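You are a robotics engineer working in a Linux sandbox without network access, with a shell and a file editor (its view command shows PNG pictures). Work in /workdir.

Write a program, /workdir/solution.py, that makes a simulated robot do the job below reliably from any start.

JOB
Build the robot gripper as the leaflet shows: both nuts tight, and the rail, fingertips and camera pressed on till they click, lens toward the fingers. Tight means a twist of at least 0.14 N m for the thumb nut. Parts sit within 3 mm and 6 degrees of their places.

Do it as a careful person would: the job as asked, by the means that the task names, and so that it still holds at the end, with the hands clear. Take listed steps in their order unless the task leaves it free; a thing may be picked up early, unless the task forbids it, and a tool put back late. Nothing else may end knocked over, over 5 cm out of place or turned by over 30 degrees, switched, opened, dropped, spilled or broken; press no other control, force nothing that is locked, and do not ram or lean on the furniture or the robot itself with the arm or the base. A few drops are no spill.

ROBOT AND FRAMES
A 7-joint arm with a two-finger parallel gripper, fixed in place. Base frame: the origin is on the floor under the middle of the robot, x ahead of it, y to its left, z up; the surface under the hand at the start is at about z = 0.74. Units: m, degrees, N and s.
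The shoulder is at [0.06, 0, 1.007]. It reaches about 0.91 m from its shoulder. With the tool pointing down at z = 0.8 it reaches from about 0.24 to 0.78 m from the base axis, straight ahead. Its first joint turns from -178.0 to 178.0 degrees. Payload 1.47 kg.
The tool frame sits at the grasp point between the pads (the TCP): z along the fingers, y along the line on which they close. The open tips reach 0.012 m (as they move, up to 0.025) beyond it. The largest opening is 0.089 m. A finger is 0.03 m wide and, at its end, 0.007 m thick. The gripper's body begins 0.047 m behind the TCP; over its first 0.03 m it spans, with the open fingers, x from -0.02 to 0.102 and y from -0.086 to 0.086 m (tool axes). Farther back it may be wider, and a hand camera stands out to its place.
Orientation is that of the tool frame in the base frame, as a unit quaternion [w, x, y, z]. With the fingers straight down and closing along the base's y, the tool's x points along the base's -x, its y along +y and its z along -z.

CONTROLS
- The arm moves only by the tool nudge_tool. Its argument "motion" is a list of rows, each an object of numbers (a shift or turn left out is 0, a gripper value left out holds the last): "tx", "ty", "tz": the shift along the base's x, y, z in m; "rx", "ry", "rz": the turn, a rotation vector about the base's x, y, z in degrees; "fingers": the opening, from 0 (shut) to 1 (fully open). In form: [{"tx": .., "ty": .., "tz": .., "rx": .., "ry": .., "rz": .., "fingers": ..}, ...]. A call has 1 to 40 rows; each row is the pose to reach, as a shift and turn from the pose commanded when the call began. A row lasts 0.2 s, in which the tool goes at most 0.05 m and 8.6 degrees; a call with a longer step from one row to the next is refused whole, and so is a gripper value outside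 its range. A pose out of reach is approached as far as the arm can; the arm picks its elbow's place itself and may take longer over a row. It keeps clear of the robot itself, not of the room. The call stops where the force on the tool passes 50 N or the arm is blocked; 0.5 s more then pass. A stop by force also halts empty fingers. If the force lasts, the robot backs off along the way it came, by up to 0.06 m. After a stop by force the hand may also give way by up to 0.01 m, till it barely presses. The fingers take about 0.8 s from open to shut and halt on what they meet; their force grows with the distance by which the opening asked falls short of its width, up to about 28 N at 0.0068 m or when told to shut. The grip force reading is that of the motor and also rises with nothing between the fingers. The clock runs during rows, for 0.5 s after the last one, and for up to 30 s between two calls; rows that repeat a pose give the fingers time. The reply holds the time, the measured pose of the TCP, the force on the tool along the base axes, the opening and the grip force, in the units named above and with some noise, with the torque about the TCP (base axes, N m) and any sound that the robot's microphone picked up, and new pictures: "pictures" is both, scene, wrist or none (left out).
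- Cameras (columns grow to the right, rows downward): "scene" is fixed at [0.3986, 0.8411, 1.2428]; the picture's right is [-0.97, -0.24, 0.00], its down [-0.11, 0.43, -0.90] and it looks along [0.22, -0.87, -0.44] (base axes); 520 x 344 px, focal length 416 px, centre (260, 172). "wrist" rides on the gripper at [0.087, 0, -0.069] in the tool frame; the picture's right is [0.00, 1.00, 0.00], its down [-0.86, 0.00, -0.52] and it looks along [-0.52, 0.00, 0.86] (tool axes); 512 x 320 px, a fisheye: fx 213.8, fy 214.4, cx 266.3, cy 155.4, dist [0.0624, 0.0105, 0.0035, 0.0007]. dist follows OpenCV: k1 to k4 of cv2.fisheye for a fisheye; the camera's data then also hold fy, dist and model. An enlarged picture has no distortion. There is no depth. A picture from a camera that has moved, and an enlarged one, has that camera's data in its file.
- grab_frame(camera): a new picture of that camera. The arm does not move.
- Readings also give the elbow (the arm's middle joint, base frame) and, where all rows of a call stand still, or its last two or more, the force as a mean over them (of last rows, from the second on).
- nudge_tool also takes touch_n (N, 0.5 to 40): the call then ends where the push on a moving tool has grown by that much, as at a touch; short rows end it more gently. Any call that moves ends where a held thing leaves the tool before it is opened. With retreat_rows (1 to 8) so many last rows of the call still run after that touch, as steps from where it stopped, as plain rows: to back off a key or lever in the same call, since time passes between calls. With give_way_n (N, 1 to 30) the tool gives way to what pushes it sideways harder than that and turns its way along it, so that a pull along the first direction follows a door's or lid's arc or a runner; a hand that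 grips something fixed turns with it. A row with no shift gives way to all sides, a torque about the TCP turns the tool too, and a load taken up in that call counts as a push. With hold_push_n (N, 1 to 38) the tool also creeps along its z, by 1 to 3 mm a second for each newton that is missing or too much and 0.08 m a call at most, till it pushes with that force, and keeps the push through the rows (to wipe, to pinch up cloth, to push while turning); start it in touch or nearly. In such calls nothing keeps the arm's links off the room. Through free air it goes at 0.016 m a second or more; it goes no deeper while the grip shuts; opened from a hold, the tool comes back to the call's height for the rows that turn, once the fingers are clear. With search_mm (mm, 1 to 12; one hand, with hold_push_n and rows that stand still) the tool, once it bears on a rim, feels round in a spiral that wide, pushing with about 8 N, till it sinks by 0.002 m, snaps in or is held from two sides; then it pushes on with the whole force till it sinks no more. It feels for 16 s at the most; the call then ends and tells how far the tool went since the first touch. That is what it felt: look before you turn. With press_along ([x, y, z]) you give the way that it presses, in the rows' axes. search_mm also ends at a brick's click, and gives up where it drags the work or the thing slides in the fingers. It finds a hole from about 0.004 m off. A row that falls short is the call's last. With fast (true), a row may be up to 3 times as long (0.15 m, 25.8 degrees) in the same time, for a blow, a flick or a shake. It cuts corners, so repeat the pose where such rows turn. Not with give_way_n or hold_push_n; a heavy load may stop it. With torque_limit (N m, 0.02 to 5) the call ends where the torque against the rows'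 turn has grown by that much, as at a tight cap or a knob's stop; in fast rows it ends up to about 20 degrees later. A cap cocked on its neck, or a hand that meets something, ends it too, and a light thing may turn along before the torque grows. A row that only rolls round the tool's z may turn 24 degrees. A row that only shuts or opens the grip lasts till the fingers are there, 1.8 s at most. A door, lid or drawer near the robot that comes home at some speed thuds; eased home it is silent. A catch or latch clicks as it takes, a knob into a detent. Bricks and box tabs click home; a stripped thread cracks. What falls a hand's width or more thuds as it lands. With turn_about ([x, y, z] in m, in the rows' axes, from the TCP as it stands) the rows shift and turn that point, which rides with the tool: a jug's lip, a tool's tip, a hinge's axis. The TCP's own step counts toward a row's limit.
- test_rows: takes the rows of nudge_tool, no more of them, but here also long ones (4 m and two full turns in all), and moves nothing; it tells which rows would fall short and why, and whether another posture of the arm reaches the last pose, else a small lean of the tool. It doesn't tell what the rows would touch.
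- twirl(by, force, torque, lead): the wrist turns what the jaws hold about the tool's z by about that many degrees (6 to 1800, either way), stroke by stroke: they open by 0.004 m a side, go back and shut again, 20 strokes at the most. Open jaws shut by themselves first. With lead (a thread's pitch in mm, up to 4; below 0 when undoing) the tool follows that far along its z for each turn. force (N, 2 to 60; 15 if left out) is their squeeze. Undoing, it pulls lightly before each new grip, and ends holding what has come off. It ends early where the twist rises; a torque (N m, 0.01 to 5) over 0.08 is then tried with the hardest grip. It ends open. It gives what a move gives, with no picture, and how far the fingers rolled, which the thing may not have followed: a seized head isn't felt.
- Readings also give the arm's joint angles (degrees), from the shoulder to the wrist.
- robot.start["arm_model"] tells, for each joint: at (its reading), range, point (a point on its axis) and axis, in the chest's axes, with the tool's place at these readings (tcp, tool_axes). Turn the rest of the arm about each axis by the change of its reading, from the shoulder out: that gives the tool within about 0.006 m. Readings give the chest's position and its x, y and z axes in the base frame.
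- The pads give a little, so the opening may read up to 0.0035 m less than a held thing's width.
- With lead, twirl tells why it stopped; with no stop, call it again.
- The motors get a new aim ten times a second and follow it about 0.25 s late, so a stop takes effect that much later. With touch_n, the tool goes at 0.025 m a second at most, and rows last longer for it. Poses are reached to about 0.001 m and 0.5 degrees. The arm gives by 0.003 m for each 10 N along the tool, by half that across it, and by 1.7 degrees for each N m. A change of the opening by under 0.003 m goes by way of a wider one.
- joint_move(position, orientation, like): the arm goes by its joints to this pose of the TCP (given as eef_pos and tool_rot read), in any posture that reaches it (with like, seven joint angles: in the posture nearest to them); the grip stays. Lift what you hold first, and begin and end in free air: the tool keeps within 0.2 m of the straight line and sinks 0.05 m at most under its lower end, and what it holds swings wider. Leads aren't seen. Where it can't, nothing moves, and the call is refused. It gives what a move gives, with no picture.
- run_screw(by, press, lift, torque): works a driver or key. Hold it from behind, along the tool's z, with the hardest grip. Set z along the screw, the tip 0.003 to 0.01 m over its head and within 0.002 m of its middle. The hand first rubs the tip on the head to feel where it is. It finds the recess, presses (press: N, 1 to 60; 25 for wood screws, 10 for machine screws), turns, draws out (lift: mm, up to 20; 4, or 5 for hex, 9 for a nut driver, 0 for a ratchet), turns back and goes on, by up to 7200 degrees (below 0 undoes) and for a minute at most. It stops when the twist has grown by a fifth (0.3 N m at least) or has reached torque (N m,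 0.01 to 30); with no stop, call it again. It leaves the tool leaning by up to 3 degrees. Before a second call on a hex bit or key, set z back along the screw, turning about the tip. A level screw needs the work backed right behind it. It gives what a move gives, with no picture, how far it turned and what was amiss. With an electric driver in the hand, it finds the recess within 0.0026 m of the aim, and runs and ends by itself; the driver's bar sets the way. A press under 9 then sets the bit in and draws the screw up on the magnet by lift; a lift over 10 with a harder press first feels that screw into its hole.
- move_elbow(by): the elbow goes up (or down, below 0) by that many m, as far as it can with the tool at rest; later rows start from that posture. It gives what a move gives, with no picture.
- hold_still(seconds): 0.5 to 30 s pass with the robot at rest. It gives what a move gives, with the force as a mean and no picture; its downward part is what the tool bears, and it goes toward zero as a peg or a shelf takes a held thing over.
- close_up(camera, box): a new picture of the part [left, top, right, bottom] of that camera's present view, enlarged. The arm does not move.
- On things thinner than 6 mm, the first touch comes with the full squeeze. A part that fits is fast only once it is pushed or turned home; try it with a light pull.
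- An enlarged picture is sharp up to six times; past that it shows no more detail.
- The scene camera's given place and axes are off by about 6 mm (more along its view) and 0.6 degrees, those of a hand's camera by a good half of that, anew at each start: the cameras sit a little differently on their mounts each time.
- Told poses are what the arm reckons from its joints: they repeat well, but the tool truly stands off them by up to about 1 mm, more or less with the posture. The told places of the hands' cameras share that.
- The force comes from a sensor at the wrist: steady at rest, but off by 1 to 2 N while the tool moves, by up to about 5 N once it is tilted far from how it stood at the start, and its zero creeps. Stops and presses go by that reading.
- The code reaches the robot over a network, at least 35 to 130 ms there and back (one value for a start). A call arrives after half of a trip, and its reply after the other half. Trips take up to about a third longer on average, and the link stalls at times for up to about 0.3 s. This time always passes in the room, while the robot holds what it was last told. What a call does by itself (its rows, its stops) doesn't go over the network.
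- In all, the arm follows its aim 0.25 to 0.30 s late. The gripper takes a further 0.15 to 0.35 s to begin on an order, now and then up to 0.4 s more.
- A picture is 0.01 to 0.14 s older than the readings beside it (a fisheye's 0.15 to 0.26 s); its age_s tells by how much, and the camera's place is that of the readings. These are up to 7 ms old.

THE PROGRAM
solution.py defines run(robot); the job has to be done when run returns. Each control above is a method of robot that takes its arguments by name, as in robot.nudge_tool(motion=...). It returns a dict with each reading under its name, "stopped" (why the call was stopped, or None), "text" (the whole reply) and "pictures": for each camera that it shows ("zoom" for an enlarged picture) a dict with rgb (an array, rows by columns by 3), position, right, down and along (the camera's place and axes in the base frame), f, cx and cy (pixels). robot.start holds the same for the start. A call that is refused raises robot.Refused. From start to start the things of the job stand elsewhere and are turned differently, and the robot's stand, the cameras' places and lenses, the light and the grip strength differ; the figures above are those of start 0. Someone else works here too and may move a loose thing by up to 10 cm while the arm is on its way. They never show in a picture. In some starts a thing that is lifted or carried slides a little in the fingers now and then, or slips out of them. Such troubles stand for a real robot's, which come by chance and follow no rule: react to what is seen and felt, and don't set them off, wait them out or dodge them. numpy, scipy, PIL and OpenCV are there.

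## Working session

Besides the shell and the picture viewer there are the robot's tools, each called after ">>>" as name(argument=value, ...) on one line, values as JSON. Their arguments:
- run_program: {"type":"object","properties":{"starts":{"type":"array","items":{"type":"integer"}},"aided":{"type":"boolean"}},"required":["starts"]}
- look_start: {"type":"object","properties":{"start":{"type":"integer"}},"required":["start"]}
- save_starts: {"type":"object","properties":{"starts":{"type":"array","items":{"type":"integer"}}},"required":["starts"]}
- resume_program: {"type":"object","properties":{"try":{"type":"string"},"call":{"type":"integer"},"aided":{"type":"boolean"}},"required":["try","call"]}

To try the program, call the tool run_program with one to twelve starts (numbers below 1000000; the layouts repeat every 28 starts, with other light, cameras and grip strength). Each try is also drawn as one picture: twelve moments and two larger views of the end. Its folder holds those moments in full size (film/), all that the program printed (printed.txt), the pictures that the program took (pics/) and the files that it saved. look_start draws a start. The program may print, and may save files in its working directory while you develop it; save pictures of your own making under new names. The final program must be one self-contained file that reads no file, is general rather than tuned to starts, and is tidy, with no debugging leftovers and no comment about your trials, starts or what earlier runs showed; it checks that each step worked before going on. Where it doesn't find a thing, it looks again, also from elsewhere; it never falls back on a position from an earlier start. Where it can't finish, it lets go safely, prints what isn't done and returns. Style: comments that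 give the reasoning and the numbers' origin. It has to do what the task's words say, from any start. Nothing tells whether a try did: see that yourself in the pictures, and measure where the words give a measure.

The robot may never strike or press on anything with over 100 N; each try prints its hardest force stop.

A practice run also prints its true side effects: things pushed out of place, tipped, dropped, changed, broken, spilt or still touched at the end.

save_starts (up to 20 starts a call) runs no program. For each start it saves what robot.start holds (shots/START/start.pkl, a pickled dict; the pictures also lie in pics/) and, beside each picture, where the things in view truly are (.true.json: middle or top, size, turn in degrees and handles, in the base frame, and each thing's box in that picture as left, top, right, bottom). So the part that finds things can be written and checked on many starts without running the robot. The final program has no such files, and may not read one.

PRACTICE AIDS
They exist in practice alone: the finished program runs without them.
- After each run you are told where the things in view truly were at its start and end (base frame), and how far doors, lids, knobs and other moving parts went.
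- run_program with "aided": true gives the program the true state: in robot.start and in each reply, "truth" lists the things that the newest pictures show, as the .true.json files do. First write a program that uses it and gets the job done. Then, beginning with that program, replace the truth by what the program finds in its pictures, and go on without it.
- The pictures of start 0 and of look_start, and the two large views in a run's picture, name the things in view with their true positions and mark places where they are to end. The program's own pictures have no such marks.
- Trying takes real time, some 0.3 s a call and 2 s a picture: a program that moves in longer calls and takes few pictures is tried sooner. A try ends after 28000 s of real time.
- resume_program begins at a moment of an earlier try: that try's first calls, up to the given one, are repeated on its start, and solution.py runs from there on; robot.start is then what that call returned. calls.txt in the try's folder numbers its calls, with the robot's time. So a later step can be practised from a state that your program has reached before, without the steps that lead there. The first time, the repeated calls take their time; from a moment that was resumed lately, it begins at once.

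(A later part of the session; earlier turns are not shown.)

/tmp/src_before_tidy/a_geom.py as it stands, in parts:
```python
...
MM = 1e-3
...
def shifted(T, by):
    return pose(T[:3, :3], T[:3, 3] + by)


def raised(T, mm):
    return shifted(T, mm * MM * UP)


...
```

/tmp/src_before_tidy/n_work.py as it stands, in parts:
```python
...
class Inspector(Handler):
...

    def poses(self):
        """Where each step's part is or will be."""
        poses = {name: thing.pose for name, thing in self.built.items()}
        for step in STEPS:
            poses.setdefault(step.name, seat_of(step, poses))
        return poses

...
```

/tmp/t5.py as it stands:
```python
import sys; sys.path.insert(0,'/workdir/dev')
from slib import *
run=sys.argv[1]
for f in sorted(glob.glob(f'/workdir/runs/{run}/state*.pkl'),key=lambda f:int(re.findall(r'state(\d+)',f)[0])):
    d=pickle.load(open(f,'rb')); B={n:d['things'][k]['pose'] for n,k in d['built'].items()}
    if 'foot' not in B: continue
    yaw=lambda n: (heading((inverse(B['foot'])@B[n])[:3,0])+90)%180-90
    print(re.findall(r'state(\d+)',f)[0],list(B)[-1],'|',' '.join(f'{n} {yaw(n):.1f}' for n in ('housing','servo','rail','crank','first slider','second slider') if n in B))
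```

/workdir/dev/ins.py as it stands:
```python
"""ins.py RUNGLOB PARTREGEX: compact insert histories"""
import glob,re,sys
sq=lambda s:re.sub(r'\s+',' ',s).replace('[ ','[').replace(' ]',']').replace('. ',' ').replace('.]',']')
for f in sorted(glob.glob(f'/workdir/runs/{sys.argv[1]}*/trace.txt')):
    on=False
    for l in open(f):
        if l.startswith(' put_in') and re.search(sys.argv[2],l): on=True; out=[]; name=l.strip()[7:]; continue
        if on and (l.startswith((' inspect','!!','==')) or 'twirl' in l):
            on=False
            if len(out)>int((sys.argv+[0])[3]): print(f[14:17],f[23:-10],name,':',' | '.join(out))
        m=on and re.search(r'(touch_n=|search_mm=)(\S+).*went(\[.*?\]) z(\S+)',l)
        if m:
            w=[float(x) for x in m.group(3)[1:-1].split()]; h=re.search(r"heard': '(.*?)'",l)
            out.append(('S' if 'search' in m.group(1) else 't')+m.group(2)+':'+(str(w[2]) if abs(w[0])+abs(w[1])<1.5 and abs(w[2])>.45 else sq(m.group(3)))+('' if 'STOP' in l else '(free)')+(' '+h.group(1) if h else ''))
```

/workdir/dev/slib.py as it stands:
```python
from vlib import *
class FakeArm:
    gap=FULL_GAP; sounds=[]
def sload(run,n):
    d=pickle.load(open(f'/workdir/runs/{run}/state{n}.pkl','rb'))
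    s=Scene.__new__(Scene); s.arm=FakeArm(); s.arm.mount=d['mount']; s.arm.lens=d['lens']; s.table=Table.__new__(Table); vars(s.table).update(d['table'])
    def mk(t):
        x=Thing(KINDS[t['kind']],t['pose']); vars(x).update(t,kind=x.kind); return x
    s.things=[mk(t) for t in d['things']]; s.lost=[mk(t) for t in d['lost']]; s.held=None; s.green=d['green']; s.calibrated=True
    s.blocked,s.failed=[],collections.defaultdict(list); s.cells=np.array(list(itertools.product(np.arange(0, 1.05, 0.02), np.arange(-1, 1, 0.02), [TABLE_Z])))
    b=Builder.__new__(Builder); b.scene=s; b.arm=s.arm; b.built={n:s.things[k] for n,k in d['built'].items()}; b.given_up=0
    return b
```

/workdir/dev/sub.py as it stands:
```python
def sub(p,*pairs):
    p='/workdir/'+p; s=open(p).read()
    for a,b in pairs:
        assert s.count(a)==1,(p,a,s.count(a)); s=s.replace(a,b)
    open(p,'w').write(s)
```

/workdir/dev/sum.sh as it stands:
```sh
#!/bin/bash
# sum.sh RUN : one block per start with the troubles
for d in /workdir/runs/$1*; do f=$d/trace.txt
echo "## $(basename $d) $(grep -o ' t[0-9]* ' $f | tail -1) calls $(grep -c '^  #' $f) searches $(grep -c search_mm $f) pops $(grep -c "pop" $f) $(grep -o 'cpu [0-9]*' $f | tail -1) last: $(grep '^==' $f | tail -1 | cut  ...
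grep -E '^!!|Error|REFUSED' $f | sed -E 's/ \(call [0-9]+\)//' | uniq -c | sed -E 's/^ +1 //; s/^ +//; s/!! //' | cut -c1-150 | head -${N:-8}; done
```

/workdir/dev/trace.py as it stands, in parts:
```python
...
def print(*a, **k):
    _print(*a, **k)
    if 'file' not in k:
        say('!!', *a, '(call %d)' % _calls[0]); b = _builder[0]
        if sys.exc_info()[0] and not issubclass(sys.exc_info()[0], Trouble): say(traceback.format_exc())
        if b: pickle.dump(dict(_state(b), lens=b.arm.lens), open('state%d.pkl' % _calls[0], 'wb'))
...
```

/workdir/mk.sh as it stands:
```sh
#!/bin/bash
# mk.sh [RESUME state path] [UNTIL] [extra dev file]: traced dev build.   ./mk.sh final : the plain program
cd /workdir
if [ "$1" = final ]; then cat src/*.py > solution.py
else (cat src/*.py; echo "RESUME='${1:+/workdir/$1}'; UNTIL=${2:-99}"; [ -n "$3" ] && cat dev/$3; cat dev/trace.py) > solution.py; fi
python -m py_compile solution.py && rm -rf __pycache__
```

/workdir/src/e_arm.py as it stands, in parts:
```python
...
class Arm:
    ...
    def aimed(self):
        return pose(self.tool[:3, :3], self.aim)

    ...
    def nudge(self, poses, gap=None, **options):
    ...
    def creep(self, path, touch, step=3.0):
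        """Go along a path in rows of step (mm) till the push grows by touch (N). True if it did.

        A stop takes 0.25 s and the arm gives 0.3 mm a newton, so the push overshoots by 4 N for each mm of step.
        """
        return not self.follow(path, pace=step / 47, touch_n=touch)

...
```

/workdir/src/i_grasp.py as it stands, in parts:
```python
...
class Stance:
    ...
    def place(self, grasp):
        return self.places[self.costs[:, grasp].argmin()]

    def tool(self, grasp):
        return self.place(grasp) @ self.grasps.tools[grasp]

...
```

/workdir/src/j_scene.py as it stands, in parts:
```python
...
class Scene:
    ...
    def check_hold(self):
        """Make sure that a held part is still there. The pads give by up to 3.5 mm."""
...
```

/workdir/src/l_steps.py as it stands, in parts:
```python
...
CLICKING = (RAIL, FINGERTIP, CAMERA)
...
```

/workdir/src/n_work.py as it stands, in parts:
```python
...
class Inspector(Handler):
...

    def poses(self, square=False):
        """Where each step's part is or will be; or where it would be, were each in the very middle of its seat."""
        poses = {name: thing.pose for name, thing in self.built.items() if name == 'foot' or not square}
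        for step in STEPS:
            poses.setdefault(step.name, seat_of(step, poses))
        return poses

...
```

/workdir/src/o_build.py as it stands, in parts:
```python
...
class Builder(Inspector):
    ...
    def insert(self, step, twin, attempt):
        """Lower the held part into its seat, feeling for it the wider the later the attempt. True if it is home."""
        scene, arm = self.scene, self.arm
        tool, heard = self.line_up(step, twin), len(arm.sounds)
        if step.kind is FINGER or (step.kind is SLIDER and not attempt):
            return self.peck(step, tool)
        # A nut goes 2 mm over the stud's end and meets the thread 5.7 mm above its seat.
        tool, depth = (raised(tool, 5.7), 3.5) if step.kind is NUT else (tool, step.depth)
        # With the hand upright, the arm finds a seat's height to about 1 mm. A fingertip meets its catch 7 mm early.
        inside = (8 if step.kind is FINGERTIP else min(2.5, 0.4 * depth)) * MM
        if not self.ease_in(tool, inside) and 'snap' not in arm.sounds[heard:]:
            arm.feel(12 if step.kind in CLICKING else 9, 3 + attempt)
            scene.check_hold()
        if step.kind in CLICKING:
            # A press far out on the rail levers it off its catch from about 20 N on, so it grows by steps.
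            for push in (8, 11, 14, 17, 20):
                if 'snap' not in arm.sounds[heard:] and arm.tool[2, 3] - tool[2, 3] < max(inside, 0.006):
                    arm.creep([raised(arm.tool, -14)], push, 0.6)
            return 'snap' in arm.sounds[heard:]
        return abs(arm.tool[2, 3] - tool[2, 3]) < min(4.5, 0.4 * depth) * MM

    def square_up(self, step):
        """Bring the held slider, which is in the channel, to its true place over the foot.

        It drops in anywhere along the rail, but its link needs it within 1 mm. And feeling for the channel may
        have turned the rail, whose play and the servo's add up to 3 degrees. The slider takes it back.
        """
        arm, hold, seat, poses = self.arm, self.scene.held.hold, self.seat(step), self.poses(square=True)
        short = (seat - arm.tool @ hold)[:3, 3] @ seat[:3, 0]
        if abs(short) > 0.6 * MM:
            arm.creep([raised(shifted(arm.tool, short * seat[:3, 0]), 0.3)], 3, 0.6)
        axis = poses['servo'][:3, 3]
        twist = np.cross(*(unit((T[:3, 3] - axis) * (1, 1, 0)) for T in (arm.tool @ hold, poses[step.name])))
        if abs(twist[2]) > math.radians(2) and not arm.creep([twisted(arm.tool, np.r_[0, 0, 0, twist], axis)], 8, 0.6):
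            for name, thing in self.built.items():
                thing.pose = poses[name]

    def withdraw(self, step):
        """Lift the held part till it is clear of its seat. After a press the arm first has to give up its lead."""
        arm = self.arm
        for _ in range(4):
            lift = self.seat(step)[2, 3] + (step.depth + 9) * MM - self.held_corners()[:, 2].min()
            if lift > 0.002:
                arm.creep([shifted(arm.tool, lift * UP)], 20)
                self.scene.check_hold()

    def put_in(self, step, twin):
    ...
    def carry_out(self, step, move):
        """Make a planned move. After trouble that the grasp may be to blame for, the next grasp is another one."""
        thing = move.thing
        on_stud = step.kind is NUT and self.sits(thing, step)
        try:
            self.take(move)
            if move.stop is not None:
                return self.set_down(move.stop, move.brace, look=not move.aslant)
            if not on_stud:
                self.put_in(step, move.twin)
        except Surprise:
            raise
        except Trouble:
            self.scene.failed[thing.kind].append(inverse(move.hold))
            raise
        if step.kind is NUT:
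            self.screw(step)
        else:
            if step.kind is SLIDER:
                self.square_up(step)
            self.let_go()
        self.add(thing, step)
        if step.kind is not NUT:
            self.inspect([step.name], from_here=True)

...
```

>>> run_program(starts=[143,148,149,156,158,159,160,163,164,165,166,181])

```text
start 143: the program ran to its end; ended at 848 s after 300 calls; force stops 0; side effects: none; picture: runs/029_start143/film.png
truly, at the start (base frame, m): mounting foot middle [0.492, 0.137, 0.755], turned -4.0 degrees; palm housing middle [0.421, 0.319, 0.758], turned 67.0 degrees; servo motor middle [0.575, 0.479, 0.767], turned 154.0 degrees; servo crank middle [0.538, 0.375, 0.75], turned -173.0 degrees; finger slider middle [0.447, -0.295, 0.754], turned -56.0 degrees; drive link middle [0.614, -0.22, 0.744], turned -78.0 degrees; gripper finger middle [0.649, -0.044, 0.75], turned 122.0 degrees; finger slider middle [0.721, -0.232, 0.754], turned -14.0 degrees; drive link middle [0.58, -0.296, 0.744], turned -68.0 degrees; gripper finger middle [0.636, -0.093, 0.75], turned 140.0 degrees; camera post middle [0.759, -0.135, 0.791], turned -91.0 degrees; thumb nut middle [0.608, 0.027, 0.747], turned -159.0 degrees; thumb nut middle [0.64, 0.423, 0.747], turned 98.0 degrees; slide rail middle [0.652, 0.282, 0.748], turned 102.0 degrees; rubber fingertip middle [0.527, -0.132, 0.756], turned -153.0 degrees; rubber fingertip middle [0.475, -0.035, 0.756], turned -70.0 degrees
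truly, at the end (base frame, m): mounting foot middle [0.492, 0.138, 0.755], turned -4.0 degrees; palm housing middle [0.494, 0.153, 0.774], turned -4.0 degrees; servo motor middle [0.492, 0.138, 0.789], turned 176.0 degrees; servo crank middle [0.493, 0.138, 0.813], turned 176.0 degrees; finger slider middle [0.552, 0.132, 0.816], turned -6.0 degrees; drive link middle [0.47, 0.127, 0.816], turned -17.0 degrees; gripper finger middle [0.556, 0.132, 0.854], turned -6.0 degrees; finger slider middle [0.432, 0.142, 0.816], turned 175.0 degrees; drive link middle [0.516, 0.149, 0.816], turned -20.0 degrees; gripper finger middle [0.429, 0.142, 0.854], turned 175.0 degrees; camera post middle [0.496, 0.19, 0.809], turned -4.0 degrees; thumb nut middle [0.431, 0.142, 0.769], turned 78.0 degrees; slide rail middle [0.492, 0.138, 0.8], turned -5.0 degrees; rubber fingertip middle [0.547, 0.132, 0.894], turned 176.0 degrees; rubber fingertip middle [0.438, 0.142, 0.894], turned -6.0 degrees; wrist camera middle [0.497, 0.196, 0.859], turned -4.0 degrees
At the first fingertip: the fingers did not close on the fingertip.
At the first fingertip: the fingertip is not where it was.
The gripper is built.

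start 148: the program ran to its end; ended at 898 s after 329 calls; force stops 0; side effects: none; picture: runs/029_start148/film.png
truly, at the start (base frame, m): mounting foot middle [0.575, 0.105, 0.755], turned -90.0 degrees; palm housing middle [0.553, 0.403, 0.758], turned 79.0 degrees; servo motor middle [0.518, 0.269, 0.767], turned 5.0 degrees; servo crank middle [0.646, 0.292, 0.75], turned -138.0 degrees; finger slider middle [0.701, -0.306, 0.754], turned -158.0 degrees; drive link middle [0.543, -0.196, 0.744], turned -12.0 degrees; gripper finger middle [0.68, 0.062, 0.75], turned 150.0 degrees; finger slider middle [0.469, -0.163, 0.754], turned 170.0 degrees; drive link middle [0.424, -0.03, 0.744], turned -53.0 degrees; gripper finger middle [0.416, 0.062, 0.75], turned -38.0 degrees; camera post middle [0.732, -0.174, 0.791], turned -90.0 degrees; thumb nut middle [0.625, -0.038, 0.747], turned 99.0 degrees; thumb nut middle [0.749, 0.048, 0.747], turned -104.0 degrees; slide rail middle [0.749, 0.313, 0.748], turned -87.0 degrees; rubber fingertip middle [0.726, 0.172, 0.756], turned -105.0 degrees; rubber fingertip middle [0.539, -0.028, 0.756], turned 162.0 degrees
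truly, at the end (base frame, m): mounting foot middle [0.574, 0.104, 0.755], turned -91.0 degrees; palm housing middle [0.589, 0.105, 0.774], turned -91.0 degrees; servo motor middle [0.574, 0.104, 0.789], turned -91.0 degrees; servo crank middle [0.574, 0.104, 0.813], turned -90.0 degrees; finger slider middle [0.574, 0.166, 0.816], turned 90.0 degrees; drive link middle [0.587, 0.082, 0.816], turned 77.0 degrees; gripper finger middle [0.573, 0.169, 0.854], turned 90.0 degrees; finger slider middle [0.573, 0.043, 0.816], turned -91.0 degrees; drive link middle [0.561, 0.127, 0.816], turned 78.0 degrees; gripper finger middle [0.573, 0.04, 0.854], turned -91.0 degrees; camera post middle [0.626, 0.104, 0.809], turned -91.0 degrees; thumb nut middle [0.573, 0.042, 0.769], turned 84.0 degrees; thumb nut middle [0.575, 0.166, 0.769], turned -154.0 degrees; slide rail middle [0.574, 0.105, 0.8], turned -91.0 degrees; rubber fingertip middle [0.573, 0.049, 0.894], turned -93.0 degrees; rubber fingertip middle [0.573, 0.16, 0.894], turned -91.0 degrees
At the servo: the servo is not where it was.
The gripper is built.

start 149: the program ran to its end; ended at 838 s after 294 calls; force stops 0; side effects: none; picture: runs/029_start149/film.png
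truly, at the start (base frame, m): mounting foot middle [0.469, 0.126, 0.755], turned 125.0 degrees; palm housing middle [0.602, 0.315, 0.758], turned 172.0 degrees; servo motor middle [0.602, 0.2, 0.767], turned -88.0 degrees; servo crank middle [0.704, 0.197, 0.75], turned -107.0 degrees; finger slider middle [0.491, -0.042, 0.754], turned 96.0 degrees; drive link middle [0.455, -0.361, 0.744], turned 136.0 degrees; gripper finger middle [0.63, -0.163, 0.75], turned 114.0 degrees; finger slider middle [0.431, -0.065, 0.754], turned 123.0 degrees; drive link middle [0.655, -0.229, 0.744], turned 163.0 degrees; gripper finger middle [0.605, -0.085, 0.75], turned -68.0 degrees; camera post middle [0.758, -0.224, 0.791], turned -90.0 degrees; thumb nut middle [0.72, 0.335, 0.747], turned -140.0 degrees; thumb nut middle [0.782, 0.322, 0.747], turned -75.0 degrees; slide rail middle [0.697, 0.073, 0.748], turned -130.0 degrees; rubber fingertip middle [0.661, -0.363, 0.756], turned -119.0 degrees; rubber fingertip middle [0.688, -0.278, 0.756], turned 49.0 degrees
truly, at the end (base frame, m): mounting foot middle [0.469, 0.126, 0.755], turned 125.0 degrees; palm housing middle [0.481, 0.134, 0.774], turned -55.0 degrees; servo motor middle [0.469, 0.126, 0.789], turned -55.0 degrees; servo crank middle [0.469, 0.126, 0.813], turned -55.0 degrees; finger slider middle [0.504, 0.075, 0.816], turned -55.0 degrees; drive link middle [0.493, 0.115, 0.816], turned 112.0 degrees; gripper finger middle [0.433, 0.178, 0.854], turned 124.0 degrees; finger slider middle [0.435, 0.175, 0.816], turned 124.0 degrees; drive link middle [0.446, 0.136, 0.816], turned 113.0 degrees; gripper finger middle [0.506, 0.072, 0.854], turned -55.0 degrees; camera post middle [0.511, 0.156, 0.809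], turned -55.0 degrees; thumb nut middle [0.433, 0.177, 0.769], turned -116.0 degrees; slide rail middle [0.469, 0.126, 0.8], turned 125.0 degrees; rubber fingertip middle [0.438, 0.17, 0.894], turned -57.0 degrees; rubber fingertip middle [0.5, 0.08, 0.894], turned 127.0 degrees; wrist camera middle [0.516, 0.159, 0.859], turned -55.0 degrees
The gripper is built.

start 156: the program ran to its end; ended at 858 s after 295 calls; force stops 0; side effects: none; picture: runs/029_start156/film.png
truly, at the start (base frame, m): mounting foot middle [0.62, -0.158, 0.755], turned -95.0 degrees; palm housing middle [0.388, 0.06, 0.758], turned 33.0 degrees; servo motor middle [0.676, 0.298, 0.767], turned 39.0 degrees; servo crank middle [0.594, 0.244, 0.75], turned 121.0 degrees; finger slider middle [0.64, -0.488, 0.754], turned 14.0 degrees; drive link middle [0.48, -0.223, 0.744], turned 145.0 degrees; gripper finger middle [0.404, -0.083, 0.75], turned 59.0 degrees; finger slider middle [0.5, -0.365, 0.754], turned 150.0 degrees; drive link middle [0.585, -0.353, 0.744], turned -44.0 degrees; gripper finger middle [0.623, -0.563, 0.75], turned -111.0 degrees; camera post middle [0.756, -0.344, 0.791], turned -90.0 degrees; thumb nut middle [0.395, 0.219, 0.747], turned 139.0 degrees; thumb nut middle [0.662, 0.195, 0.747], turned -68.0 degrees; slide rail middle [0.631, 0.049, 0.748], turned 91.0 degrees; rubber fingertip middle [0.653, -0.297, 0.756], turned -99.0 degrees; rubber fingertip middle [0.715, -0.053, 0.756], turned -120.0 degrees
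truly, at the end (base frame, m): mounting foot middle [0.62, -0.158, 0.755], turned -95.0 degrees; palm housing middle [0.636, -0.159, 0.774], turned -95.0 degrees; servo motor middle [0.621, -0.157, 0.789], turned 85.0 degrees; servo crank middle [0.621, -0.158, 0.813], turned 85.0 degrees; finger slider middle [0.626, -0.096, 0.816], turned 85.0 degrees; drive link middle [0.632, -0.182, 0.816], turned 72.0 degrees; gripper finger middle [0.626, -0.093, 0.854], turned 85.0 degrees; finger slider middle [0.616, -0.219, 0.816], turned -95.0 degrees; drive link middle [0.61, -0.134, 0.816], turned 73.0 degrees; gripper finger middle [0.616, -0.222, 0.854], turned -95.0 degrees; camera post middle [0.673, -0.162, 0.809], turned -95.0 degrees; thumb nut middle [0.625, -0.096, 0.769], turned -107.0 degrees; slide rail middle [0.62, -0.158, 0.8], turned -95.0 degrees; rubber fingertip middle [0.625, -0.102, 0.894], turned -95.0 degrees; rubber fingertip middle [0.616, -0.213, 0.894], turned -97.0 degrees; wrist camera middle [0.678, -0.162, 0.859], turned -95.0 degrees
The gripper is built.

start 158: the program ran to its end; ended at 899 s after 301 calls; force stops 0; side effects: none; picture: runs/029_start158/film.png
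truly, at the start (base frame, m): mounting foot middle [0.473, -0.09, 0.755], turned 139.0 degrees; palm housing middle [0.535, 0.227, 0.758], turned -129.0 degrees; servo motor middle [0.836, 0.227, 0.767], turned 30.0 degrees; servo crank middle [0.513, 0.397, 0.75], turned -78.0 degrees; finger slider middle [0.422, -0.377, 0.754], turned -135.0 degrees; drive link middle [0.409, -0.291, 0.744], turned 99.0 degrees; gripper finger middle [0.69, -0.287, 0.75], turned 180.0 degrees; finger slider middle [0.624, -0.156, 0.754], turned 170.0 degrees; drive link middle [0.628, -0.425, 0.744], turned -178.0 degrees; gripper finger middle [0.739, -0.406, 0.75], turned -119.0 degrees; camera post middle [0.792, -0.31, 0.791], turned -90.0 degrees; thumb nut middle [0.644, 0.286, 0.747], turned -131.0 degrees; thumb nut middle [0.644, 0.151, 0.747], turned -160.0 degrees; slide rail middle [0.728, 0.072, 0.748], turned -77.0 degrees; rubber fingertip middle [0.63, -0.243, 0.756], turned -36.0 degrees; rubber fingertip middle [0.632, -0.094, 0.756], turned 84.0 degrees
truly, at the end (base frame, m): mounting foot middle [0.473, -0.09, 0.755], turned 139.0 degrees; palm housing middle [0.482, -0.079, 0.774], turned -41.0 degrees; servo motor middle [0.472, -0.09, 0.789], turned -41.0 degrees; servo crank middle [0.472, -0.09, 0.813], turned -39.0 degrees; finger slider middle [0.519, -0.131, 0.816], turned -41.0 degrees; drive link middle [0.498, -0.095, 0.816], turned 127.0 degrees; gripper finger middle [0.521, -0.133, 0.854], turned -41.0 degrees; finger slider middle [0.426, -0.052, 0.816], turned 139.0 degrees; drive link middle [0.447, -0.086, 0.816], turned 127.0 degrees; gripper finger middle [0.424, -0.05, 0.854], turned 139.0 degrees; camera post middle [0.506,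 -0.051, 0.809], turned -41.0 degrees; thumb nut middle [0.426, -0.05, 0.769], turned 7.0 degrees; slide rail middle [0.472, -0.091, 0.8], turned -41.0 degrees; rubber fingertip middle [0.515, -0.127, 0.894], turned -41.0 degrees; rubber fingertip middle [0.431, -0.056, 0.894], turned 139.0 degrees; wrist camera middle [0.51, -0.046, 0.859], turned -41.0 degrees
At the first slider: the slider left the fingers.
The gripper is built.

start 159: the program ran to its end; ended at 972 s after 343 calls; force stops 0; side effects: none; picture: runs/029_start159/film.png
truly, at the start (base frame, m): mounting foot middle [0.491, 0.124, 0.755], turned -167.0 degrees; palm housing middle [0.44, 0.381, 0.758], turned -40.0 degrees; servo motor middle [0.649, 0.012, 0.767], turned -13.0 degrees; servo crank middle [0.569, 0.281, 0.75], turned 143.0 degrees; finger slider middle [0.587, -0.104, 0.754], turned 79.0 degrees; drive link middle [0.551, -0.247, 0.744], turned 90.0 degrees; gripper finger middle [0.705, 0.203, 0.75], turned 69.0 degrees; finger slider middle [0.805, -0.163, 0.754], turned 86.0 degrees; drive link middle [0.699, -0.24, 0.744], turned 130.0 degrees; gripper finger middle [0.648, -0.335, 0.75], turned -95.0 degrees; camera post middle [0.742, -0.16, 0.791], turned -90.0 degrees; thumb nut middle [0.5, 0.021, 0.747], turned 105.0 degrees; thumb nut middle [0.568, 0.503, 0.747], turned -134.0 degrees; slide rail middle [0.688, 0.384, 0.748], turned -100.0 degrees; rubber fingertip middle [0.784, -0.239, 0.756], turned 176.0 degrees; rubber fingertip middle [0.614, -0.195, 0.756], turned 7.0 degrees
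truly, at the end (base frame, m): mounting foot middle [0.49, 0.124, 0.755], turned -168.0 degrees; palm housing middle [0.487, 0.138, 0.774], turned 13.0 degrees; servo motor middle [0.49, 0.124, 0.789], turned 13.0 degrees; servo crank middle [0.491, 0.124, 0.813], turned -167.0 degrees; finger slider middle [0.55, 0.137, 0.816], turned 12.0 degrees; drive link middle [0.472, 0.106, 0.816], turned -179.0 degrees; gripper finger middle [0.429, 0.11, 0.854], turned -167.0 degrees; finger slider middle [0.432, 0.111, 0.816], turned -167.0 degrees; drive link middle [0.51, 0.142, 0.816], turned 180.0 degrees; gripper finger middle [0.553, 0.138, 0.854], turned 12.0 degrees; camera post middle [0.479, 0.175, 0.809], turned 13.0 degrees; thumb nut middle [0.551, 0.138, 0.769], turned 92.0 degrees; thumb nut middle [0.43, 0.111, 0.769], turned 174.0 degrees; slide rail middle [0.49, 0.124, 0.8], turned -167.0 degrees; rubber fingertip middle [0.438, 0.112, 0.894], turned -167.0 degrees; rubber fingertip middle [0.545, 0.136, 0.894], turned 12.0 degrees
At the first fingertip: the fingertip is not where it was.
At the post: as the post is held, the hand has no room at its seat.
At the post: the post is not where it was.
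The gripper is built.

start 160: the program ran to its end; ended at 1139 s after 408 calls; force stops 0; side effects: none; picture: runs/029_start160/film.png
truly, at the start (base frame, m): mounting foot middle [0.526, -0.001, 0.755], turned 84.0 degrees; palm housing middle [0.689, 0.208, 0.758], turned 124.0 degrees; servo motor middle [0.533, 0.266, 0.767], turned -154.0 degrees; servo crank middle [0.53, 0.147, 0.75], turned 161.0 degrees; finger slider middle [0.782, 0.05, 0.754], turned 114.0 degrees; drive link middle [0.671, 0.055, 0.744], turned -27.0 degrees; gripper finger middle [0.614, -0.336, 0.75], turned 5.0 degrees; finger slider middle [0.491, -0.304, 0.754], turned -19.0 degrees; drive link middle [0.857, -0.101, 0.744], turned -153.0 degrees; gripper finger middle [0.697, -0.055, 0.75], turned -2.0 degrees; camera post middle [0.832, -0.33, 0.791], turned -78.0 degrees; thumb nut middle [0.721, 0.428, 0.747], turned 44.0 degrees; thumb nut middle [0.662, 0.327, 0.747], turned 67.0 degrees; slide rail middle [0.854, 0.189, 0.748], turned -96.0 degrees; rubber fingertip middle [0.642, -0.206, 0.756], turned 102.0 degrees; rubber fingertip middle [0.463, -0.128, 0.756], turned -175.0 degrees
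truly, at the end (base frame, m): mounting foot middle [0.526, -0.001, 0.755], turned 84.0 degrees; palm housing middle [0.541, -0.003, 0.774], turned -95.0 degrees; servo motor middle [0.526, -0.002, 0.789], turned 85.0 degrees; servo crank middle [0.526, -0.002, 0.813], turned 86.0 degrees; finger slider middle [0.533, 0.057, 0.816], turned 83.0 degrees; drive link middle [0.537, -0.025, 0.816], turned 71.0 degrees; gripper finger middle [0.533, 0.06, 0.854], turned 83.0 degrees; finger slider middle [0.52, -0.062, 0.816], turned -97.0 degrees; drive link middle [0.516, 0.02, 0.816], turned -109.0 degrees; gripper finger middle [0.519, -0.066, 0.854], turned -97.0 degrees; camera post middle [0.578, -0.007, 0.809], turned -95.0 degrees; thumb nut middle [0.532, 0.06, 0.769], turned -45.0 degrees; slide rail middle [0.526, -0.002, 0.8], turned -96.0 degrees; rubber fingertip middle [0.52, -0.057, 0.894], turned 81.0 degrees; rubber fingertip middle [0.532, 0.052, 0.894], turned -97.0 degrees; wrist camera middle [0.584, -0.007, 0.859], turned -95.0 degrees
The gripper is built.

start 163: the program ran to its end; ended at 994 s after 333 calls; force stops 0; side effects: none; picture: runs/029_start163/film.png
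truly, at the start (base frame, m): mounting foot middle [0.575, 0.055, 0.755], turned -90.0 degrees; palm housing middle [0.498, 0.258, 0.758], turned 60.0 degrees; servo motor middle [0.745, 0.461, 0.767], turned -42.0 degrees; servo crank middle [0.601, 0.323, 0.75], turned -3.0 degrees; finger slider middle [0.704, -0.019, 0.754], turned -41.0 degrees; drive link middle [0.732, 0.103, 0.744], turned 107.0 degrees; gripper finger middle [0.381, -0.17, 0.75], turned -29.0 degrees; finger slider middle [0.55, -0.09, 0.754], turned 180.0 degrees; drive link middle [0.485, -0.147, 0.744], turned 73.0 degrees; gripper finger middle [0.81, -0.255, 0.75], turned 146.0 degrees; camera post middle [0.728, -0.241, 0.791], turned -93.0 degrees; thumb nut middle [0.711, 0.348, 0.747], turned -134.0 degrees; thumb nut middle [0.446, 0.119, 0.747], turned -113.0 degrees; slide rail middle [0.693, 0.2, 0.748], turned 8.0 degrees; rubber fingertip middle [0.461, -0.011, 0.756], turned 144.0 degrees; rubber fingertip middle [0.474, -0.27, 0.756], turned 7.0 degrees
truly, at the end (base frame, m): mounting foot middle [0.575, 0.055, 0.755], turned -90.0 degrees; palm housing middle [0.59, 0.055, 0.774], turned -90.0 degrees; servo motor middle [0.575, 0.055, 0.789], turned -90.0 degrees; servo crank middle [0.576, 0.055, 0.813], turned -89.0 degrees; finger slider middle [0.576, -0.007, 0.816], turned -90.0 degrees; drive link middle [0.589, 0.032, 0.816], turned -102.0 degrees; gripper finger middle [0.576, -0.01, 0.854], turned -90.0 degrees; finger slider middle [0.575, 0.116, 0.816], turned 91.0 degrees; drive link middle [0.563, 0.077, 0.816], turned -102.0 degrees; gripper finger middle [0.575, 0.119, 0.854], turned 91.0 degrees; camera post middle [0.627, 0.054, 0.809], turned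 -90.0 degrees; thumb nut middle [0.575, 0.117, 0.769], turned -169.0 degrees; thumb nut middle [0.575, -0.007, 0.769], turned -140.0 degrees; slide rail middle [0.575, 0.055, 0.8], turned 90.0 degrees; rubber fingertip middle [0.576, 0.11, 0.894], turned 90.0 degrees; rubber fingertip middle [0.576, -0.001, 0.894], turned 89.0 degrees
The gripper is built.

start 164: the program ran to its end; ended at 899 s after 305 calls; force stops 0; side effects: none; picture: runs/029_start164/film.png
truly, at the start (base frame, m): mounting foot middle [0.575, 0.305, 0.755], turned -90.0 degrees; palm housing middle [0.504, 0.589, 0.758], turned 50.0 degrees; servo motor middle [0.629, 0.608, 0.767], turned 142.0 degrees; servo crank middle [0.624, 0.451, 0.75], turned 135.0 degrees; finger slider middle [0.714, 0.342, 0.754], turned -123.0 degrees; drive link middle [0.599, -0.124, 0.744], turned -122.0 degrees; gripper finger middle [0.486, 0.043, 0.75], turned -64.0 degrees; finger slider middle [0.437, 0.255, 0.754], turned -98.0 degrees; drive link middle [0.52, 0.117, 0.744], turned -44.0 degrees; gripper finger middle [0.748, 0.091, 0.75], turned -154.0 degrees; camera post middle [0.733, 0.022, 0.791], turned -66.0 degrees; thumb nut middle [0.544, 0.455, 0.747], turned 109.0 degrees; thumb nut middle [0.425, 0.395, 0.747], turned 118.0 degrees; slide rail middle [0.739, 0.519, 0.748], turned 98.0 degrees; rubber fingertip middle [0.725, 0.218, 0.756], turned 103.0 degrees; rubber fingertip middle [0.571, -0.016, 0.756], turned -80.0 degrees
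truly, at the end (base frame, m): mounting foot middle [0.575, 0.305, 0.755], turned -90.0 degrees; palm housing middle [0.59, 0.305, 0.774], turned -90.0 degrees; servo motor middle [0.575, 0.305, 0.789], turned 90.0 degrees; servo crank middle [0.574, 0.305, 0.813], turned 90.0 degrees; finger slider middle [0.575, 0.367, 0.816], turned 89.0 degrees; drive link middle [0.562, 0.328, 0.816], turned -103.0 degrees; gripper finger middle [0.575, 0.37, 0.854], turned 89.0 degrees; finger slider middle [0.574, 0.244, 0.816], turned -91.0 degrees; drive link middle [0.587, 0.283, 0.816], turned 77.0 degrees; gripper finger middle [0.573, 0.241, 0.854], turned -91.0 degrees; camera post middle [0.627, 0.305, 0.809], turned -90.0 degrees; thumb nut middle [0.575, 0.367, 0.769], turned 75.0 degrees; thumb nut middle [0.575, 0.243, 0.769], turned 85.0 degrees; slide rail middle [0.575, 0.305, 0.8], turned 89.0 degrees; rubber fingertip middle [0.575, 0.361, 0.894], turned 89.0 degrees; rubber fingertip middle [0.574, 0.25, 0.894], turned -92.0 degrees
The gripper is built.

start 165: the program ran to its end; ended at 923 s after 323 calls; force stops 0; side effects: none; picture: runs/029_start165/film.png
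truly, at the start (base frame, m): mounting foot middle [0.422, -0.028, 0.755], turned 91.0 degrees; palm housing middle [0.47, 0.188, 0.758], turned 38.0 degrees; servo motor middle [0.76, 0.358, 0.767], turned 150.0 degrees; servo crank middle [0.663, 0.326, 0.75], turned 138.0 degrees; finger slider middle [0.386, -0.223, 0.754], turned 144.0 degrees; drive link middle [0.638, -0.309, 0.744], turned -172.0 degrees; gripper finger middle [0.612, -0.138, 0.75], turned -164.0 degrees; finger slider middle [0.593, -0.06, 0.754], turned -175.0 degrees; drive link middle [0.776, -0.384, 0.744], turned 157.0 degrees; gripper finger middle [0.546, -0.381, 0.75], turned -26.0 degrees; camera post middle [0.747, -0.296, 0.791], turned -93.0 degrees; thumb nut middle [0.638, 0.138, 0.747], turned 56.0 degrees; thumb nut middle [0.7, 0.052, 0.747], turned -55.0 degrees; slide rail middle [0.737, 0.188, 0.748], turned 79.0 degrees; rubber fingertip middle [0.495, -0.193, 0.756], turned 75.0 degrees; rubber fingertip middle [0.549, -0.19, 0.756], turned -102.0 degrees
truly, at the end (base frame, m): mounting foot middle [0.422, -0.027, 0.755], turned 91.0 degrees; palm housing middle [0.437, -0.027, 0.774], turned -90.0 degrees; servo motor middle [0.422, -0.028, 0.789], turned 91.0 degrees; servo crank middle [0.422, -0.028, 0.813], turned 91.0 degrees; finger slider middle [0.422, -0.089, 0.816], turned -90.0 degrees; drive link middle [0.435, -0.05, 0.816], turned -102.0 degrees; gripper finger middle [0.422, -0.092, 0.854], turned -90.0 degrees; finger slider middle [0.421, 0.034, 0.816], turned 91.0 degrees; drive link middle [0.409, -0.005, 0.816], turned -102.0 degrees; gripper finger middle [0.421, 0.037, 0.854], turned 91.0 degrees; camera post middle [0.474, -0.027,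 0.809], turned -90.0 degrees; thumb nut middle [0.421, 0.035, 0.769], turned -63.0 degrees; slide rail middle [0.422, -0.028, 0.8], turned -89.0 degrees; rubber fingertip middle [0.422, -0.084, 0.894], turned 88.0 degrees; rubber fingertip middle [0.421, 0.028, 0.894], turned -90.0 degrees; wrist camera middle [0.48, -0.027, 0.859], turned -89.0 degrees
At the second slider: the fingers did not close on the slider.
At the second slider: the slider is not where it was.
The gripper is built.

start 166: the program ran to its end; ended at 875 s after 317 calls; force stops 0; side effects: none; picture: runs/029_start166/film.png
truly, at the start (base frame, m): mounting foot middle [0.625, -0.245, 0.755], turned -90.0 degrees; palm housing middle [0.49, -0.16, 0.758], turned 91.0 degrees; servo motor middle [0.691, -0.114, 0.767], turned 62.0 degrees; servo crank middle [0.613, 0.152, 0.75], turned -58.0 degrees; finger slider middle [0.404, -0.507, 0.754], turned -105.0 degrees; drive link middle [0.673, -0.418, 0.744], turned 148.0 degrees; gripper finger middle [0.744, -0.222, 0.75], turned -29.0 degrees; finger slider middle [0.639, -0.49, 0.754], turned -80.0 degrees; drive link middle [0.636, -0.367, 0.744], turned -9.0 degrees; gripper finger middle [0.461, -0.393, 0.75], turned -172.0 degrees; camera post middle [0.757, -0.508, 0.791], turned -95.0 degrees; thumb nut middle [0.593, 0.03, 0.747], turned 103.0 degrees; thumb nut middle [0.708, 0.019, 0.747], turned -94.0 degrees; slide rail middle [0.776, 0.098, 0.748], turned 9.0 degrees; rubber fingertip middle [0.464, -0.639, 0.756], turned -54.0 degrees; rubber fingertip middle [0.581, -0.472, 0.756], turned 137.0 degrees
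truly, at the end (base frame, m): mounting foot middle [0.625, -0.245, 0.755], turned -90.0 degrees; palm housing middle [0.64, -0.245, 0.774], turned -90.0 degrees; servo motor middle [0.625, -0.245, 0.789], turned 90.0 degrees; servo crank middle [0.625, -0.245, 0.813], turned -89.0 degrees; finger slider middle [0.625, -0.305, 0.816], turned -91.0 degrees; drive link middle [0.612, -0.223, 0.816], turned 77.0 degrees; gripper finger middle [0.625, -0.181, 0.854], turned 90.0 degrees; finger slider middle [0.625, -0.184, 0.816], turned 90.0 degrees; drive link middle [0.638, -0.267, 0.816], turned -103.0 degrees; gripper finger middle [0.625, -0.308, 0.854], turned -91.0 degrees; camera post middle [0.677, -0.244, 0.809], turned -90.0 degrees; thumb nut middle [0.625, -0.183, 0.769], turned 65.0 degrees; slide rail middle [0.625, -0.245, 0.8], turned -90.0 degrees; rubber fingertip middle [0.625, -0.19, 0.894], turned -90.0 degrees; rubber fingertip middle [0.625, -0.3, 0.894], turned 89.0 degrees; wrist camera middle [0.683, -0.244, 0.859], turned -90.0 degrees
The gripper is built.

start 181: the program ran to its end; ended at 1108 s after 392 calls; force stops 0; side effects: none; picture: runs/029_start181/film.png
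truly, at the start (base frame, m): mounting foot middle [0.572, 0.06, 0.755], turned 89.0 degrees; palm housing middle [0.408, 0.059, 0.758], turned 57.0 degrees; servo motor middle [0.694, 0.069, 0.767], turned -171.0 degrees; servo crank middle [0.535, 0.244, 0.75], turned -130.0 degrees; finger slider middle [0.614, -0.421, 0.754], turned 158.0 degrees; drive link middle [0.727, -0.369, 0.744], turned -57.0 degrees; gripper finger middle [0.485, -0.259, 0.75], turned 34.0 degrees; finger slider middle [0.579, -0.192, 0.754], turned 91.0 degrees; drive link middle [0.44, -0.145, 0.744], turned 13.0 degrees; gripper finger middle [0.631, -0.325, 0.75], turned -2.0 degrees; camera post middle [0.717, -0.278, 0.791], turned -90.0 degrees; thumb nut middle [0.74, 0.024, 0.747], turned -110.0 degrees; thumb nut middle [0.472, 0.268, 0.747], turned -120.0 degrees; slide rail middle [0.634, 0.259, 0.748], turned -85.0 degrees; rubber fingertip middle [0.809, -0.275, 0.756], turned -29.0 degrees; rubber fingertip middle [0.639, -0.117, 0.756], turned 172.0 degrees
truly, at the end (base frame, m): mounting foot middle [0.572, 0.06, 0.755], turned 89.0 degrees; palm housing middle [0.588, 0.06, 0.774], turned -91.0 degrees; servo motor middle [0.573, 0.06, 0.789], turned -91.0 degrees; servo crank middle [0.573, 0.059, 0.813], turned -90.0 degrees; finger slider middle [0.572, -0.001, 0.816], turned -90.0 degrees; drive link middle [0.561, 0.082, 0.816], turned -102.0 degrees; gripper finger middle [0.572, -0.004, 0.854], turned -90.0 degrees; finger slider middle [0.573, 0.12, 0.816], turned 90.0 degrees; drive link middle [0.586, 0.037, 0.816], turned 77.0 degrees; gripper finger middle [0.573, 0.124, 0.854], turned 90.0 degrees; camera post middle [0.625, 0.059, 0.809], turned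 -91.0 degrees; thumb nut middle [0.573, 0.122, 0.769], turned -76.0 degrees; thumb nut middle [0.571, -0.002, 0.769], turned -178.0 degrees; slide rail middle [0.573, 0.06, 0.8], turned -90.0 degrees; rubber fingertip middle [0.573, 0.115, 0.894], turned 91.0 degrees; rubber fingertip middle [0.572, 0.004, 0.894], turned -92.0 degrees
At the crank: the crank is not where it was.
At the first finger: the finger left the fingers.
At the post: as the post is held, the hand has no room at its seat.
While setting a part down: the post left the fingers.
At the post: the post left the fingers.
The gripper is built.
```

```bash
cd /workdir; dev/sum.sh 029 | grep '^##' | cut -c1-70; python dev/ins.py 029 'slider|crank|servo|post|housing|link|nut|camera|rail' 1 | cut -c5-200; python dev/ins.py 029 'fingertip' | cut -d: -f2- | sed -E 's/:-?[0-9.]+//g; s/:\[[^]]*\]//g' | sort | uniq -c; python dev/ins.py 029 'finger$|finger ' 1 | cut -c5-200; ls runs/029_start148/film | tail -5
```

```text
## 029_start143  t848  calls 206 searches 0 pops 0 cpu 71 last: camera
## 029_start148  t898  calls 232 searches 3 pops 0 cpu 65 last: camera
## 029_start149  t838  calls 209 searches 1 pops 0 cpu 54 last: camera
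## 029_start156  t858  calls 208 searches 0 pops 0 cpu 59 last: camera
## 029_start158  t899  calls 211 searches 2 pops 1 cpu 65 last: camera
## 029_start159  t972  calls 237 searches 0 pops 0 cpu 77 last: camera
## 029_start160  t1139  calls 285 searches 1 pops 0 cpu 126 last: came
## 029_start163  t994  calls 241 searches 0 pops 0 cpu 62 last: camera
## 029_start164  t899  calls 215 searches 0 pops 0 cpu 70 last: camera
## 029_start165  t923  calls 228 searches 2 pops 0 cpu 64 last: camera
## 029_start166  t875  calls 229 searches 1 pops 1 cpu 52 last: camera
## 029_start181  t1108  calls 274 searches 1 pops 1 cpu 118 last: came
143 rail : t4:[1.3 0.3 -13.6] | t8:-1.4 snap
143 post : t4:-6.9 | t6:-16.7
148 first nut : t4:-7.3 | t6:[0.1 0 -0.1] | S3:[-1.4 0.7 -3.8] | t20:15.3(free) | t4:-6.6 | t6:[-0.1 -0.1 0] | S4:[-2.4 -0.9 -3.4]
148 rail : t4:-13.6 | t8:-1.5 snap
148 second slider : t3:-4.2 | t3:-8.6
148 post : t4:-4.9 | t6:[-0.2 -0.1 -0.2] | S3:-17.6
149 servo : t4:-5.7 | t6:-23.2(free) | t6:-5.9
149 rail : t4:-4.3 | t6:[0 -0.3 -0.3] | S3:[-1.1 -0.7 -10.5] snap
149 crank : t4:-6.7 | t6:-0.8 | t6:-11.3
149 post : t4:-6.9 | t6:-16.3(free)
156 rail : t4:-13.2 | t8:-1.2 snap
156 second slider : t3:-4.6 | t3:-8.9
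158 servo : t4:-5.6 | t6:-0.6 | t6:-24.0(free) | t6:-4.6
158 rail : t4:-4.1 | t6:[0 -0.3 -0.1] | S3:-10.6 snap
158 first slider : t3:-4.4 | t3:-7.8
158 post : t4:-6.4 | t6:[-0.1 0.1 0] | S3:-16.9
159 rail : t4:-13.8 | t8:-1.1 snap
159 second slider : t3:-4.9 | t3:-8.4 | t3:[-1.2 -0.1 0.4](free)
159 post : t4:-6.6 | t6:-16.8
160 servo : t4:-6.1 | t6:-23.5(free) | t6:-5.0
160 rail : t4:-4.8 | t6:[-0.1 -0.2 0] | S3:-10.5 snap
160 first slider : t3:-5.0 | t3:-9.1
163 rail : t4:-13.6 | t8:-1.3 snap
163 post : t4:-6.5 | t6:-17.2
164 rail : t4:-13.2 | t8:-1.2 snap
164 first slider : t3:-5.0 | t3:-8.5
164 post : t4:-7.1 | t6:-16.2(free)
165 housing : t4:-7.3 | t6:-13.2
165 servo : t4:-5.8 | t6:[-0.1 0.1 -0.4] | S3:[-1.8 1 -29](free)
165 rail : t4:-4.1 | t6:[0 -0.4 -0.2] | S3:-10.4 snap
165 second slider : t3:-5.1 | t3:-9.2
165 post : t4:-6.8 | t6:-16.7
166 servo : t4:-5.5 | t6:-24.1(free) | t6:-4.8
166 rail : t4:-4.3 | t6:[-0.2 0.2 0] | S3:[-1.3 -1.8 -10.5] snap
166 second slider : t3:-4.9 | t3:-9.0
181 servo : t4:-6.7 | t6:-22.5(free) | t6:-5.6
181 second slider : t3:-5.1 | t3:-9.1 | t3:[-0.3 1.3 0.2](free) | t8:[-3.3 0.1 0](free) pop
      1  t4 | t6 | S3 snap
      2  t4 | t6 | t8 snap
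      4  t4 | t8 snap
     14  t4 | t8 | t11 snap
      1  t4 | t8 | t11 | t14 snap
      1  t4 | t8 | t11 | t14(free) snap, pop
      1  t4 | t8 | t11(free) snap, pop
148 second finger : t3:-4.4 | t3:-2.7 | t3:-3.7 | t3:-3.0 | t3:-20.1
181 first finger : t3:-4.9 | t3:-20.1
07_466s.png
08_548s.png
09_680s.png
10_802s.png
11_898s.png
```

```bash
cd /workdir && python /tmp/t5.py 029_start181 | cut -c1-150 | grep rail | head -7; n=$(grep -n 'put_in second slider' runs/029_start181/trace.txt | head -1 | cut -d: -f1); sed -n "$n,$((n+45))p" runs/029_start181/trace.txt | sed -E 's/ +/ /g; s/\[ /[/g; s/ \]/]/g' | grep "#\|build\|rail" | cut -c1-150 | head -24; python - <<'E'
from PIL import Image
ims=[Image.open(f'/workdir/runs/029_start{s}/film.png') for s in (148,159,163,164,181)]
print(ims[0].size)
E
```

```text
99 rail | housing -0.2 servo -0.3 rail -0.3
101 rail | housing -0.2 servo -0.3 rail -0.3
114 rail | housing -0.3 servo -0.6 rail -0.4
127 crank | housing -0.3 servo -0.6 rail -0.4 crank -0.1
140 first slider | housing -0.3 servo -0.6 rail -0.8 crank -0.1 first slider -1.0
162 second slider | housing 0.1 servo 0.9 rail 0.9 crank 0.2 first slider 0.8 second slider 1.1
175 first link | housing 0.1 servo 0.9 rail 0.9 crank 0.4 first slider 0.7 second slider 1.1
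 #145 t572 14r d[-3.5 313.5 94.5] -> went[-3. 313.7 94.7] z873.0 F[0.3 0. -0.3] gap30.0
 wide v50 build: share 0.78 n111 d[0.6 0.1 -0.9] r[-0. -0. -0.]
 fit v50 rail: share 0.93 n75 d[-0.1 0. 0.] r[-0. 0. 0.]
 #147 t573 2r d[0.2 -1.3 -18.2] -> went[0. -1.3 -18.8] z854.2 F[0.5 0.1 0.] gap30.0
 wide v51 build: share 0.78 n98 d[-0.8 0.3 -1.2] r[0. -0. -0.1]
 fit v51 rail: share 0.93 n60 d[-0.1 0.1 -0.] r[0. -0. 0.1]
 #149 t574 1r d[0.3 0.3 -4.] -> went[0.2 0.3 -2.7] z851.5 F[0.3 0.3 -0.1] gap30.0
 #150 t576 17r d[0. -0. -15.2] touch_n=3 -> went[0.3 0. -5.1] z846.4 F[0.4 -0.2 0.7] gap30.0 STOP row 7: touch
 wide v52 build: share 0.78 n93 d[-0.5 -0.2 -0.5] r[0. -0. -0.1]
 fit v52 rail: share 0.96 n55 d[-0.1 0. 0.] r[-0. 0. 0.1]
 #152 t578 1r d[-0.4 -0. 3.] -> went[-0.2 -0.5 3.] z849.4 F[0.5 0. 0.] gap30.0
 #153 t581 15r d[-0. 0.1 -13.] touch_n=3 -> went[0.2 0.1 -9.1] z840.3 F[0.5 0.1 0.9] gap30.0 STOP row 12: touch
 #154 t582 2r d[0. 0.7 0.3] touch_n=3 -> went[-0.3 1.3 0.2] z840.5 F[0.9 -0.2 0.3] gap30.0
 #155 t586 21r d[-2.9 0.6 -0.1] touch_n=8 -> went[-3.3 0.1 0.] z840.5 F[0.7 -0.1 -0.2] gap30.0 {'heard': 'pop'}
 #156 t588 1r d[0. 0. 0.] f0.44 -> went[0.1 0. 0.1] z840.6 F[0.8 0. 0.4] gap39.2
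 #157 t589 3r d[-0.1 0.5 35.1] -> went[0.2 0.6 35.1] z875.7 F[0.6 -0.3 0.4] gap39.2
 #158 t595 25r d[-2.8 -143. -6.4] f0.00 -> went[-3.2 -143.3 -6.] z869.7 F[0.8 -0.4 0.3] gap0.0
 #159 t600 40r d[0.1 0. -27.8] touch_n=5 -> went[1. 0.1 -15.3] z854.4 F[0.9 -0.2 1.3] gap0.0 STOP row 26: touch {'heard': 'snap'}
 #160 t602 3r d[-0.7 0.1 24.8] -> went[-1.6 0.3 24.7] z879.1 F[0.6 0. 0.4] gap0.0
 #161 t605 12r d[-26.7 132. 22.8] f1.00 -> went[-26.5 132.2 22.8] z901.9 F[0.7 -0.4 0.5] gap88.8
 wide v53 build: share 0.74 n663 d[-1.2 0.2 0.3] r[0. -0. 1.2]
 fit v53 rail: share 0.92 n177 d[0.3 0.2 -0.] r[-0. -0. 0.1]
 #163 t608 10r d[-108.6 -266.6 -80.2] f0.25 -> went[-109.1 -266.8 -80.1] z821.8 F[0.8 0.1 0.4] gap22.0
(1280, 1000)
```

```bash
cd /workdir/dev && python - <<'E'
from sub import sub
p='/workdir/src/o_build.py'; s=open(p).read()
a=s.index("    def square_up"); b=s.index("    def withdraw")
s=s[:a]+'''    def click(self, heard):
        """Press the held part on till its catch is heard. True if it is.

        A push that outlasts the click may lever the rail off its own catch. So the push grows by a millimetre,
        or 3 N, at a time, and falls off by itself as the part jumps home. A catch takes about 11 N.
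        """
        arm = self.arm
        for _ in range(16):
            if 'snap' not in arm.sounds[heard:] and arm.reply['ft_force'][2] < 20:
                arm.nudge([raised(arm.aimed(), -1)])
                self.scene.check_hold()
        return 'snap' in arm.sounds[heard:]

    def slide_home(self, step):
        """The held slider drops in anywhere along the rail, but its link needs it within 1 mm of its place."""
        arm, seat = self.arm, self.seat(step)
        short = (seat - arm.tool @ self.scene.held.hold)[:3, 3] @ seat[:3, 0]
        if abs(short) > 0.6 * MM:
            arm.creep([raised(shifted(arm.tool, short * seat[:3, 0]), 0.3)], 3, 0.6)

'''+s[b:]
open(p,'w').write(s)
sub('src/o_build.py',
("self.square_up(step)","self.slide_home(step)"),
('''        if step.kind in CLICKING:
            # A press far out on the rail levers it off its catch from about 20 N on, so it grows by steps.
            for push in (8, 11, 14, 17, 20):
                if 'snap' not in arm.sounds[heard:] and arm.tool[2, 3] - tool[2, 3] < max(inside, 0.006):
                    arm.creep([raised(arm.tool, -14)], push, 0.6)
            return 'snap' in arm.sounds[heard:]
        return abs(arm.tool[2, 3] - tool[2, 3]) < min(4.5, 0.4 * depth) * MM
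''','''        height = arm.tool[2, 3] - tool[2, 3]
        if step.kind in CLICKING:
            return 'snap' in arm.sounds[heard:] or (height < max(inside, 0.006) and self.click())
        return abs(height) < min(4.5, 0.4 * depth) * MM
'''),
("def click(self, heard):","def click(self):"),
('''        arm = self.arm
        for _ in range(16):
            if 'snap' not in arm.sounds[heard:] and arm.reply['ft_force'][2] < 20:
                arm.nudge([raised(arm.aimed(), -1)])
                self.scene.check_hold()
        return 'snap' in arm.sounds[heard:]
''','''        arm, heard = self.arm, len(self.arm.sounds)
        for _ in range(16):
            reply = arm.nudge([raised(arm.aimed(), -1)])
            self.scene.check_hold()
            if 'snap' in arm.sounds[heard:] or reply['ft_force'][2] > 20:
                break
        return 'snap' in arm.sounds[heard:]
'''))
sub('src/n_work.py',
('''    def poses(self, square=False):
        """Where each step's part is or will be; or where it would be, were each in the very middle of its seat."""
        poses = {name: thing.pose for name, thing in self.built.items() if name == 'foot' or not square}
''','''    def poses(self):
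        """Where each step's part is or will be."""
        poses = {name: thing.pose for name, thing in self.built.items()}
'''))
E
cd ..; awk 'length>120' src/*.py; grep -n '^== first fingertip' runs/029_start1{58,66}/trace.txt; for s in 158 166; do python dev/ins.py 029_start$s fingertip | cut -c5-200; done
```

```text
runs/029_start158/trace.txt:403:== first fingertip  try 0 (call 224) cpu 52
runs/029_start166/trace.txt:416:== first fingertip  try 0 (call 238) cpu 44
158 first fingertip : t4:-16.1 | t8:-2.4 | t11:[2 -1.3 -7.6](free) snap, pop
158 second fingertip : t4:-17.2 | t8:[1.2 0.3 -2.3] | t11:-3.9 snap
166 first fingertip : t4:-6.7 | t6:-12.6 | t8:-4.0 snap
166 second fingertip : t4:-17.2 | t8:-1.0 | t11:-1.4 | t14:[0.3 2.7 -7.5](free) snap, pop
```

```bash
cd /workdir && grep -h "snap, pop" runs/029_start1{58,66}/trace.txt | sed -E 's/ +/ /g' | cut -c1-220; ./mk.sh runs/029_start166/state238.pkl 99
```

```text
 #238 t775 24r d[ 0. 0. -14.] touch_n=11 -> went[ 2. -1.3 -7.6] z910.3 F[ 0.7 -1. 10.4] gap24.0 {'heard': 'snap, pop'}
 #267 t784 24r d[ 0. 0. -14.] touch_n=14 -> went[ 0.3 2.7 -7.5] z909.5 F[-1.9 3.2 10.9] gap24.0 {'heard': 'snap, pop'}
```

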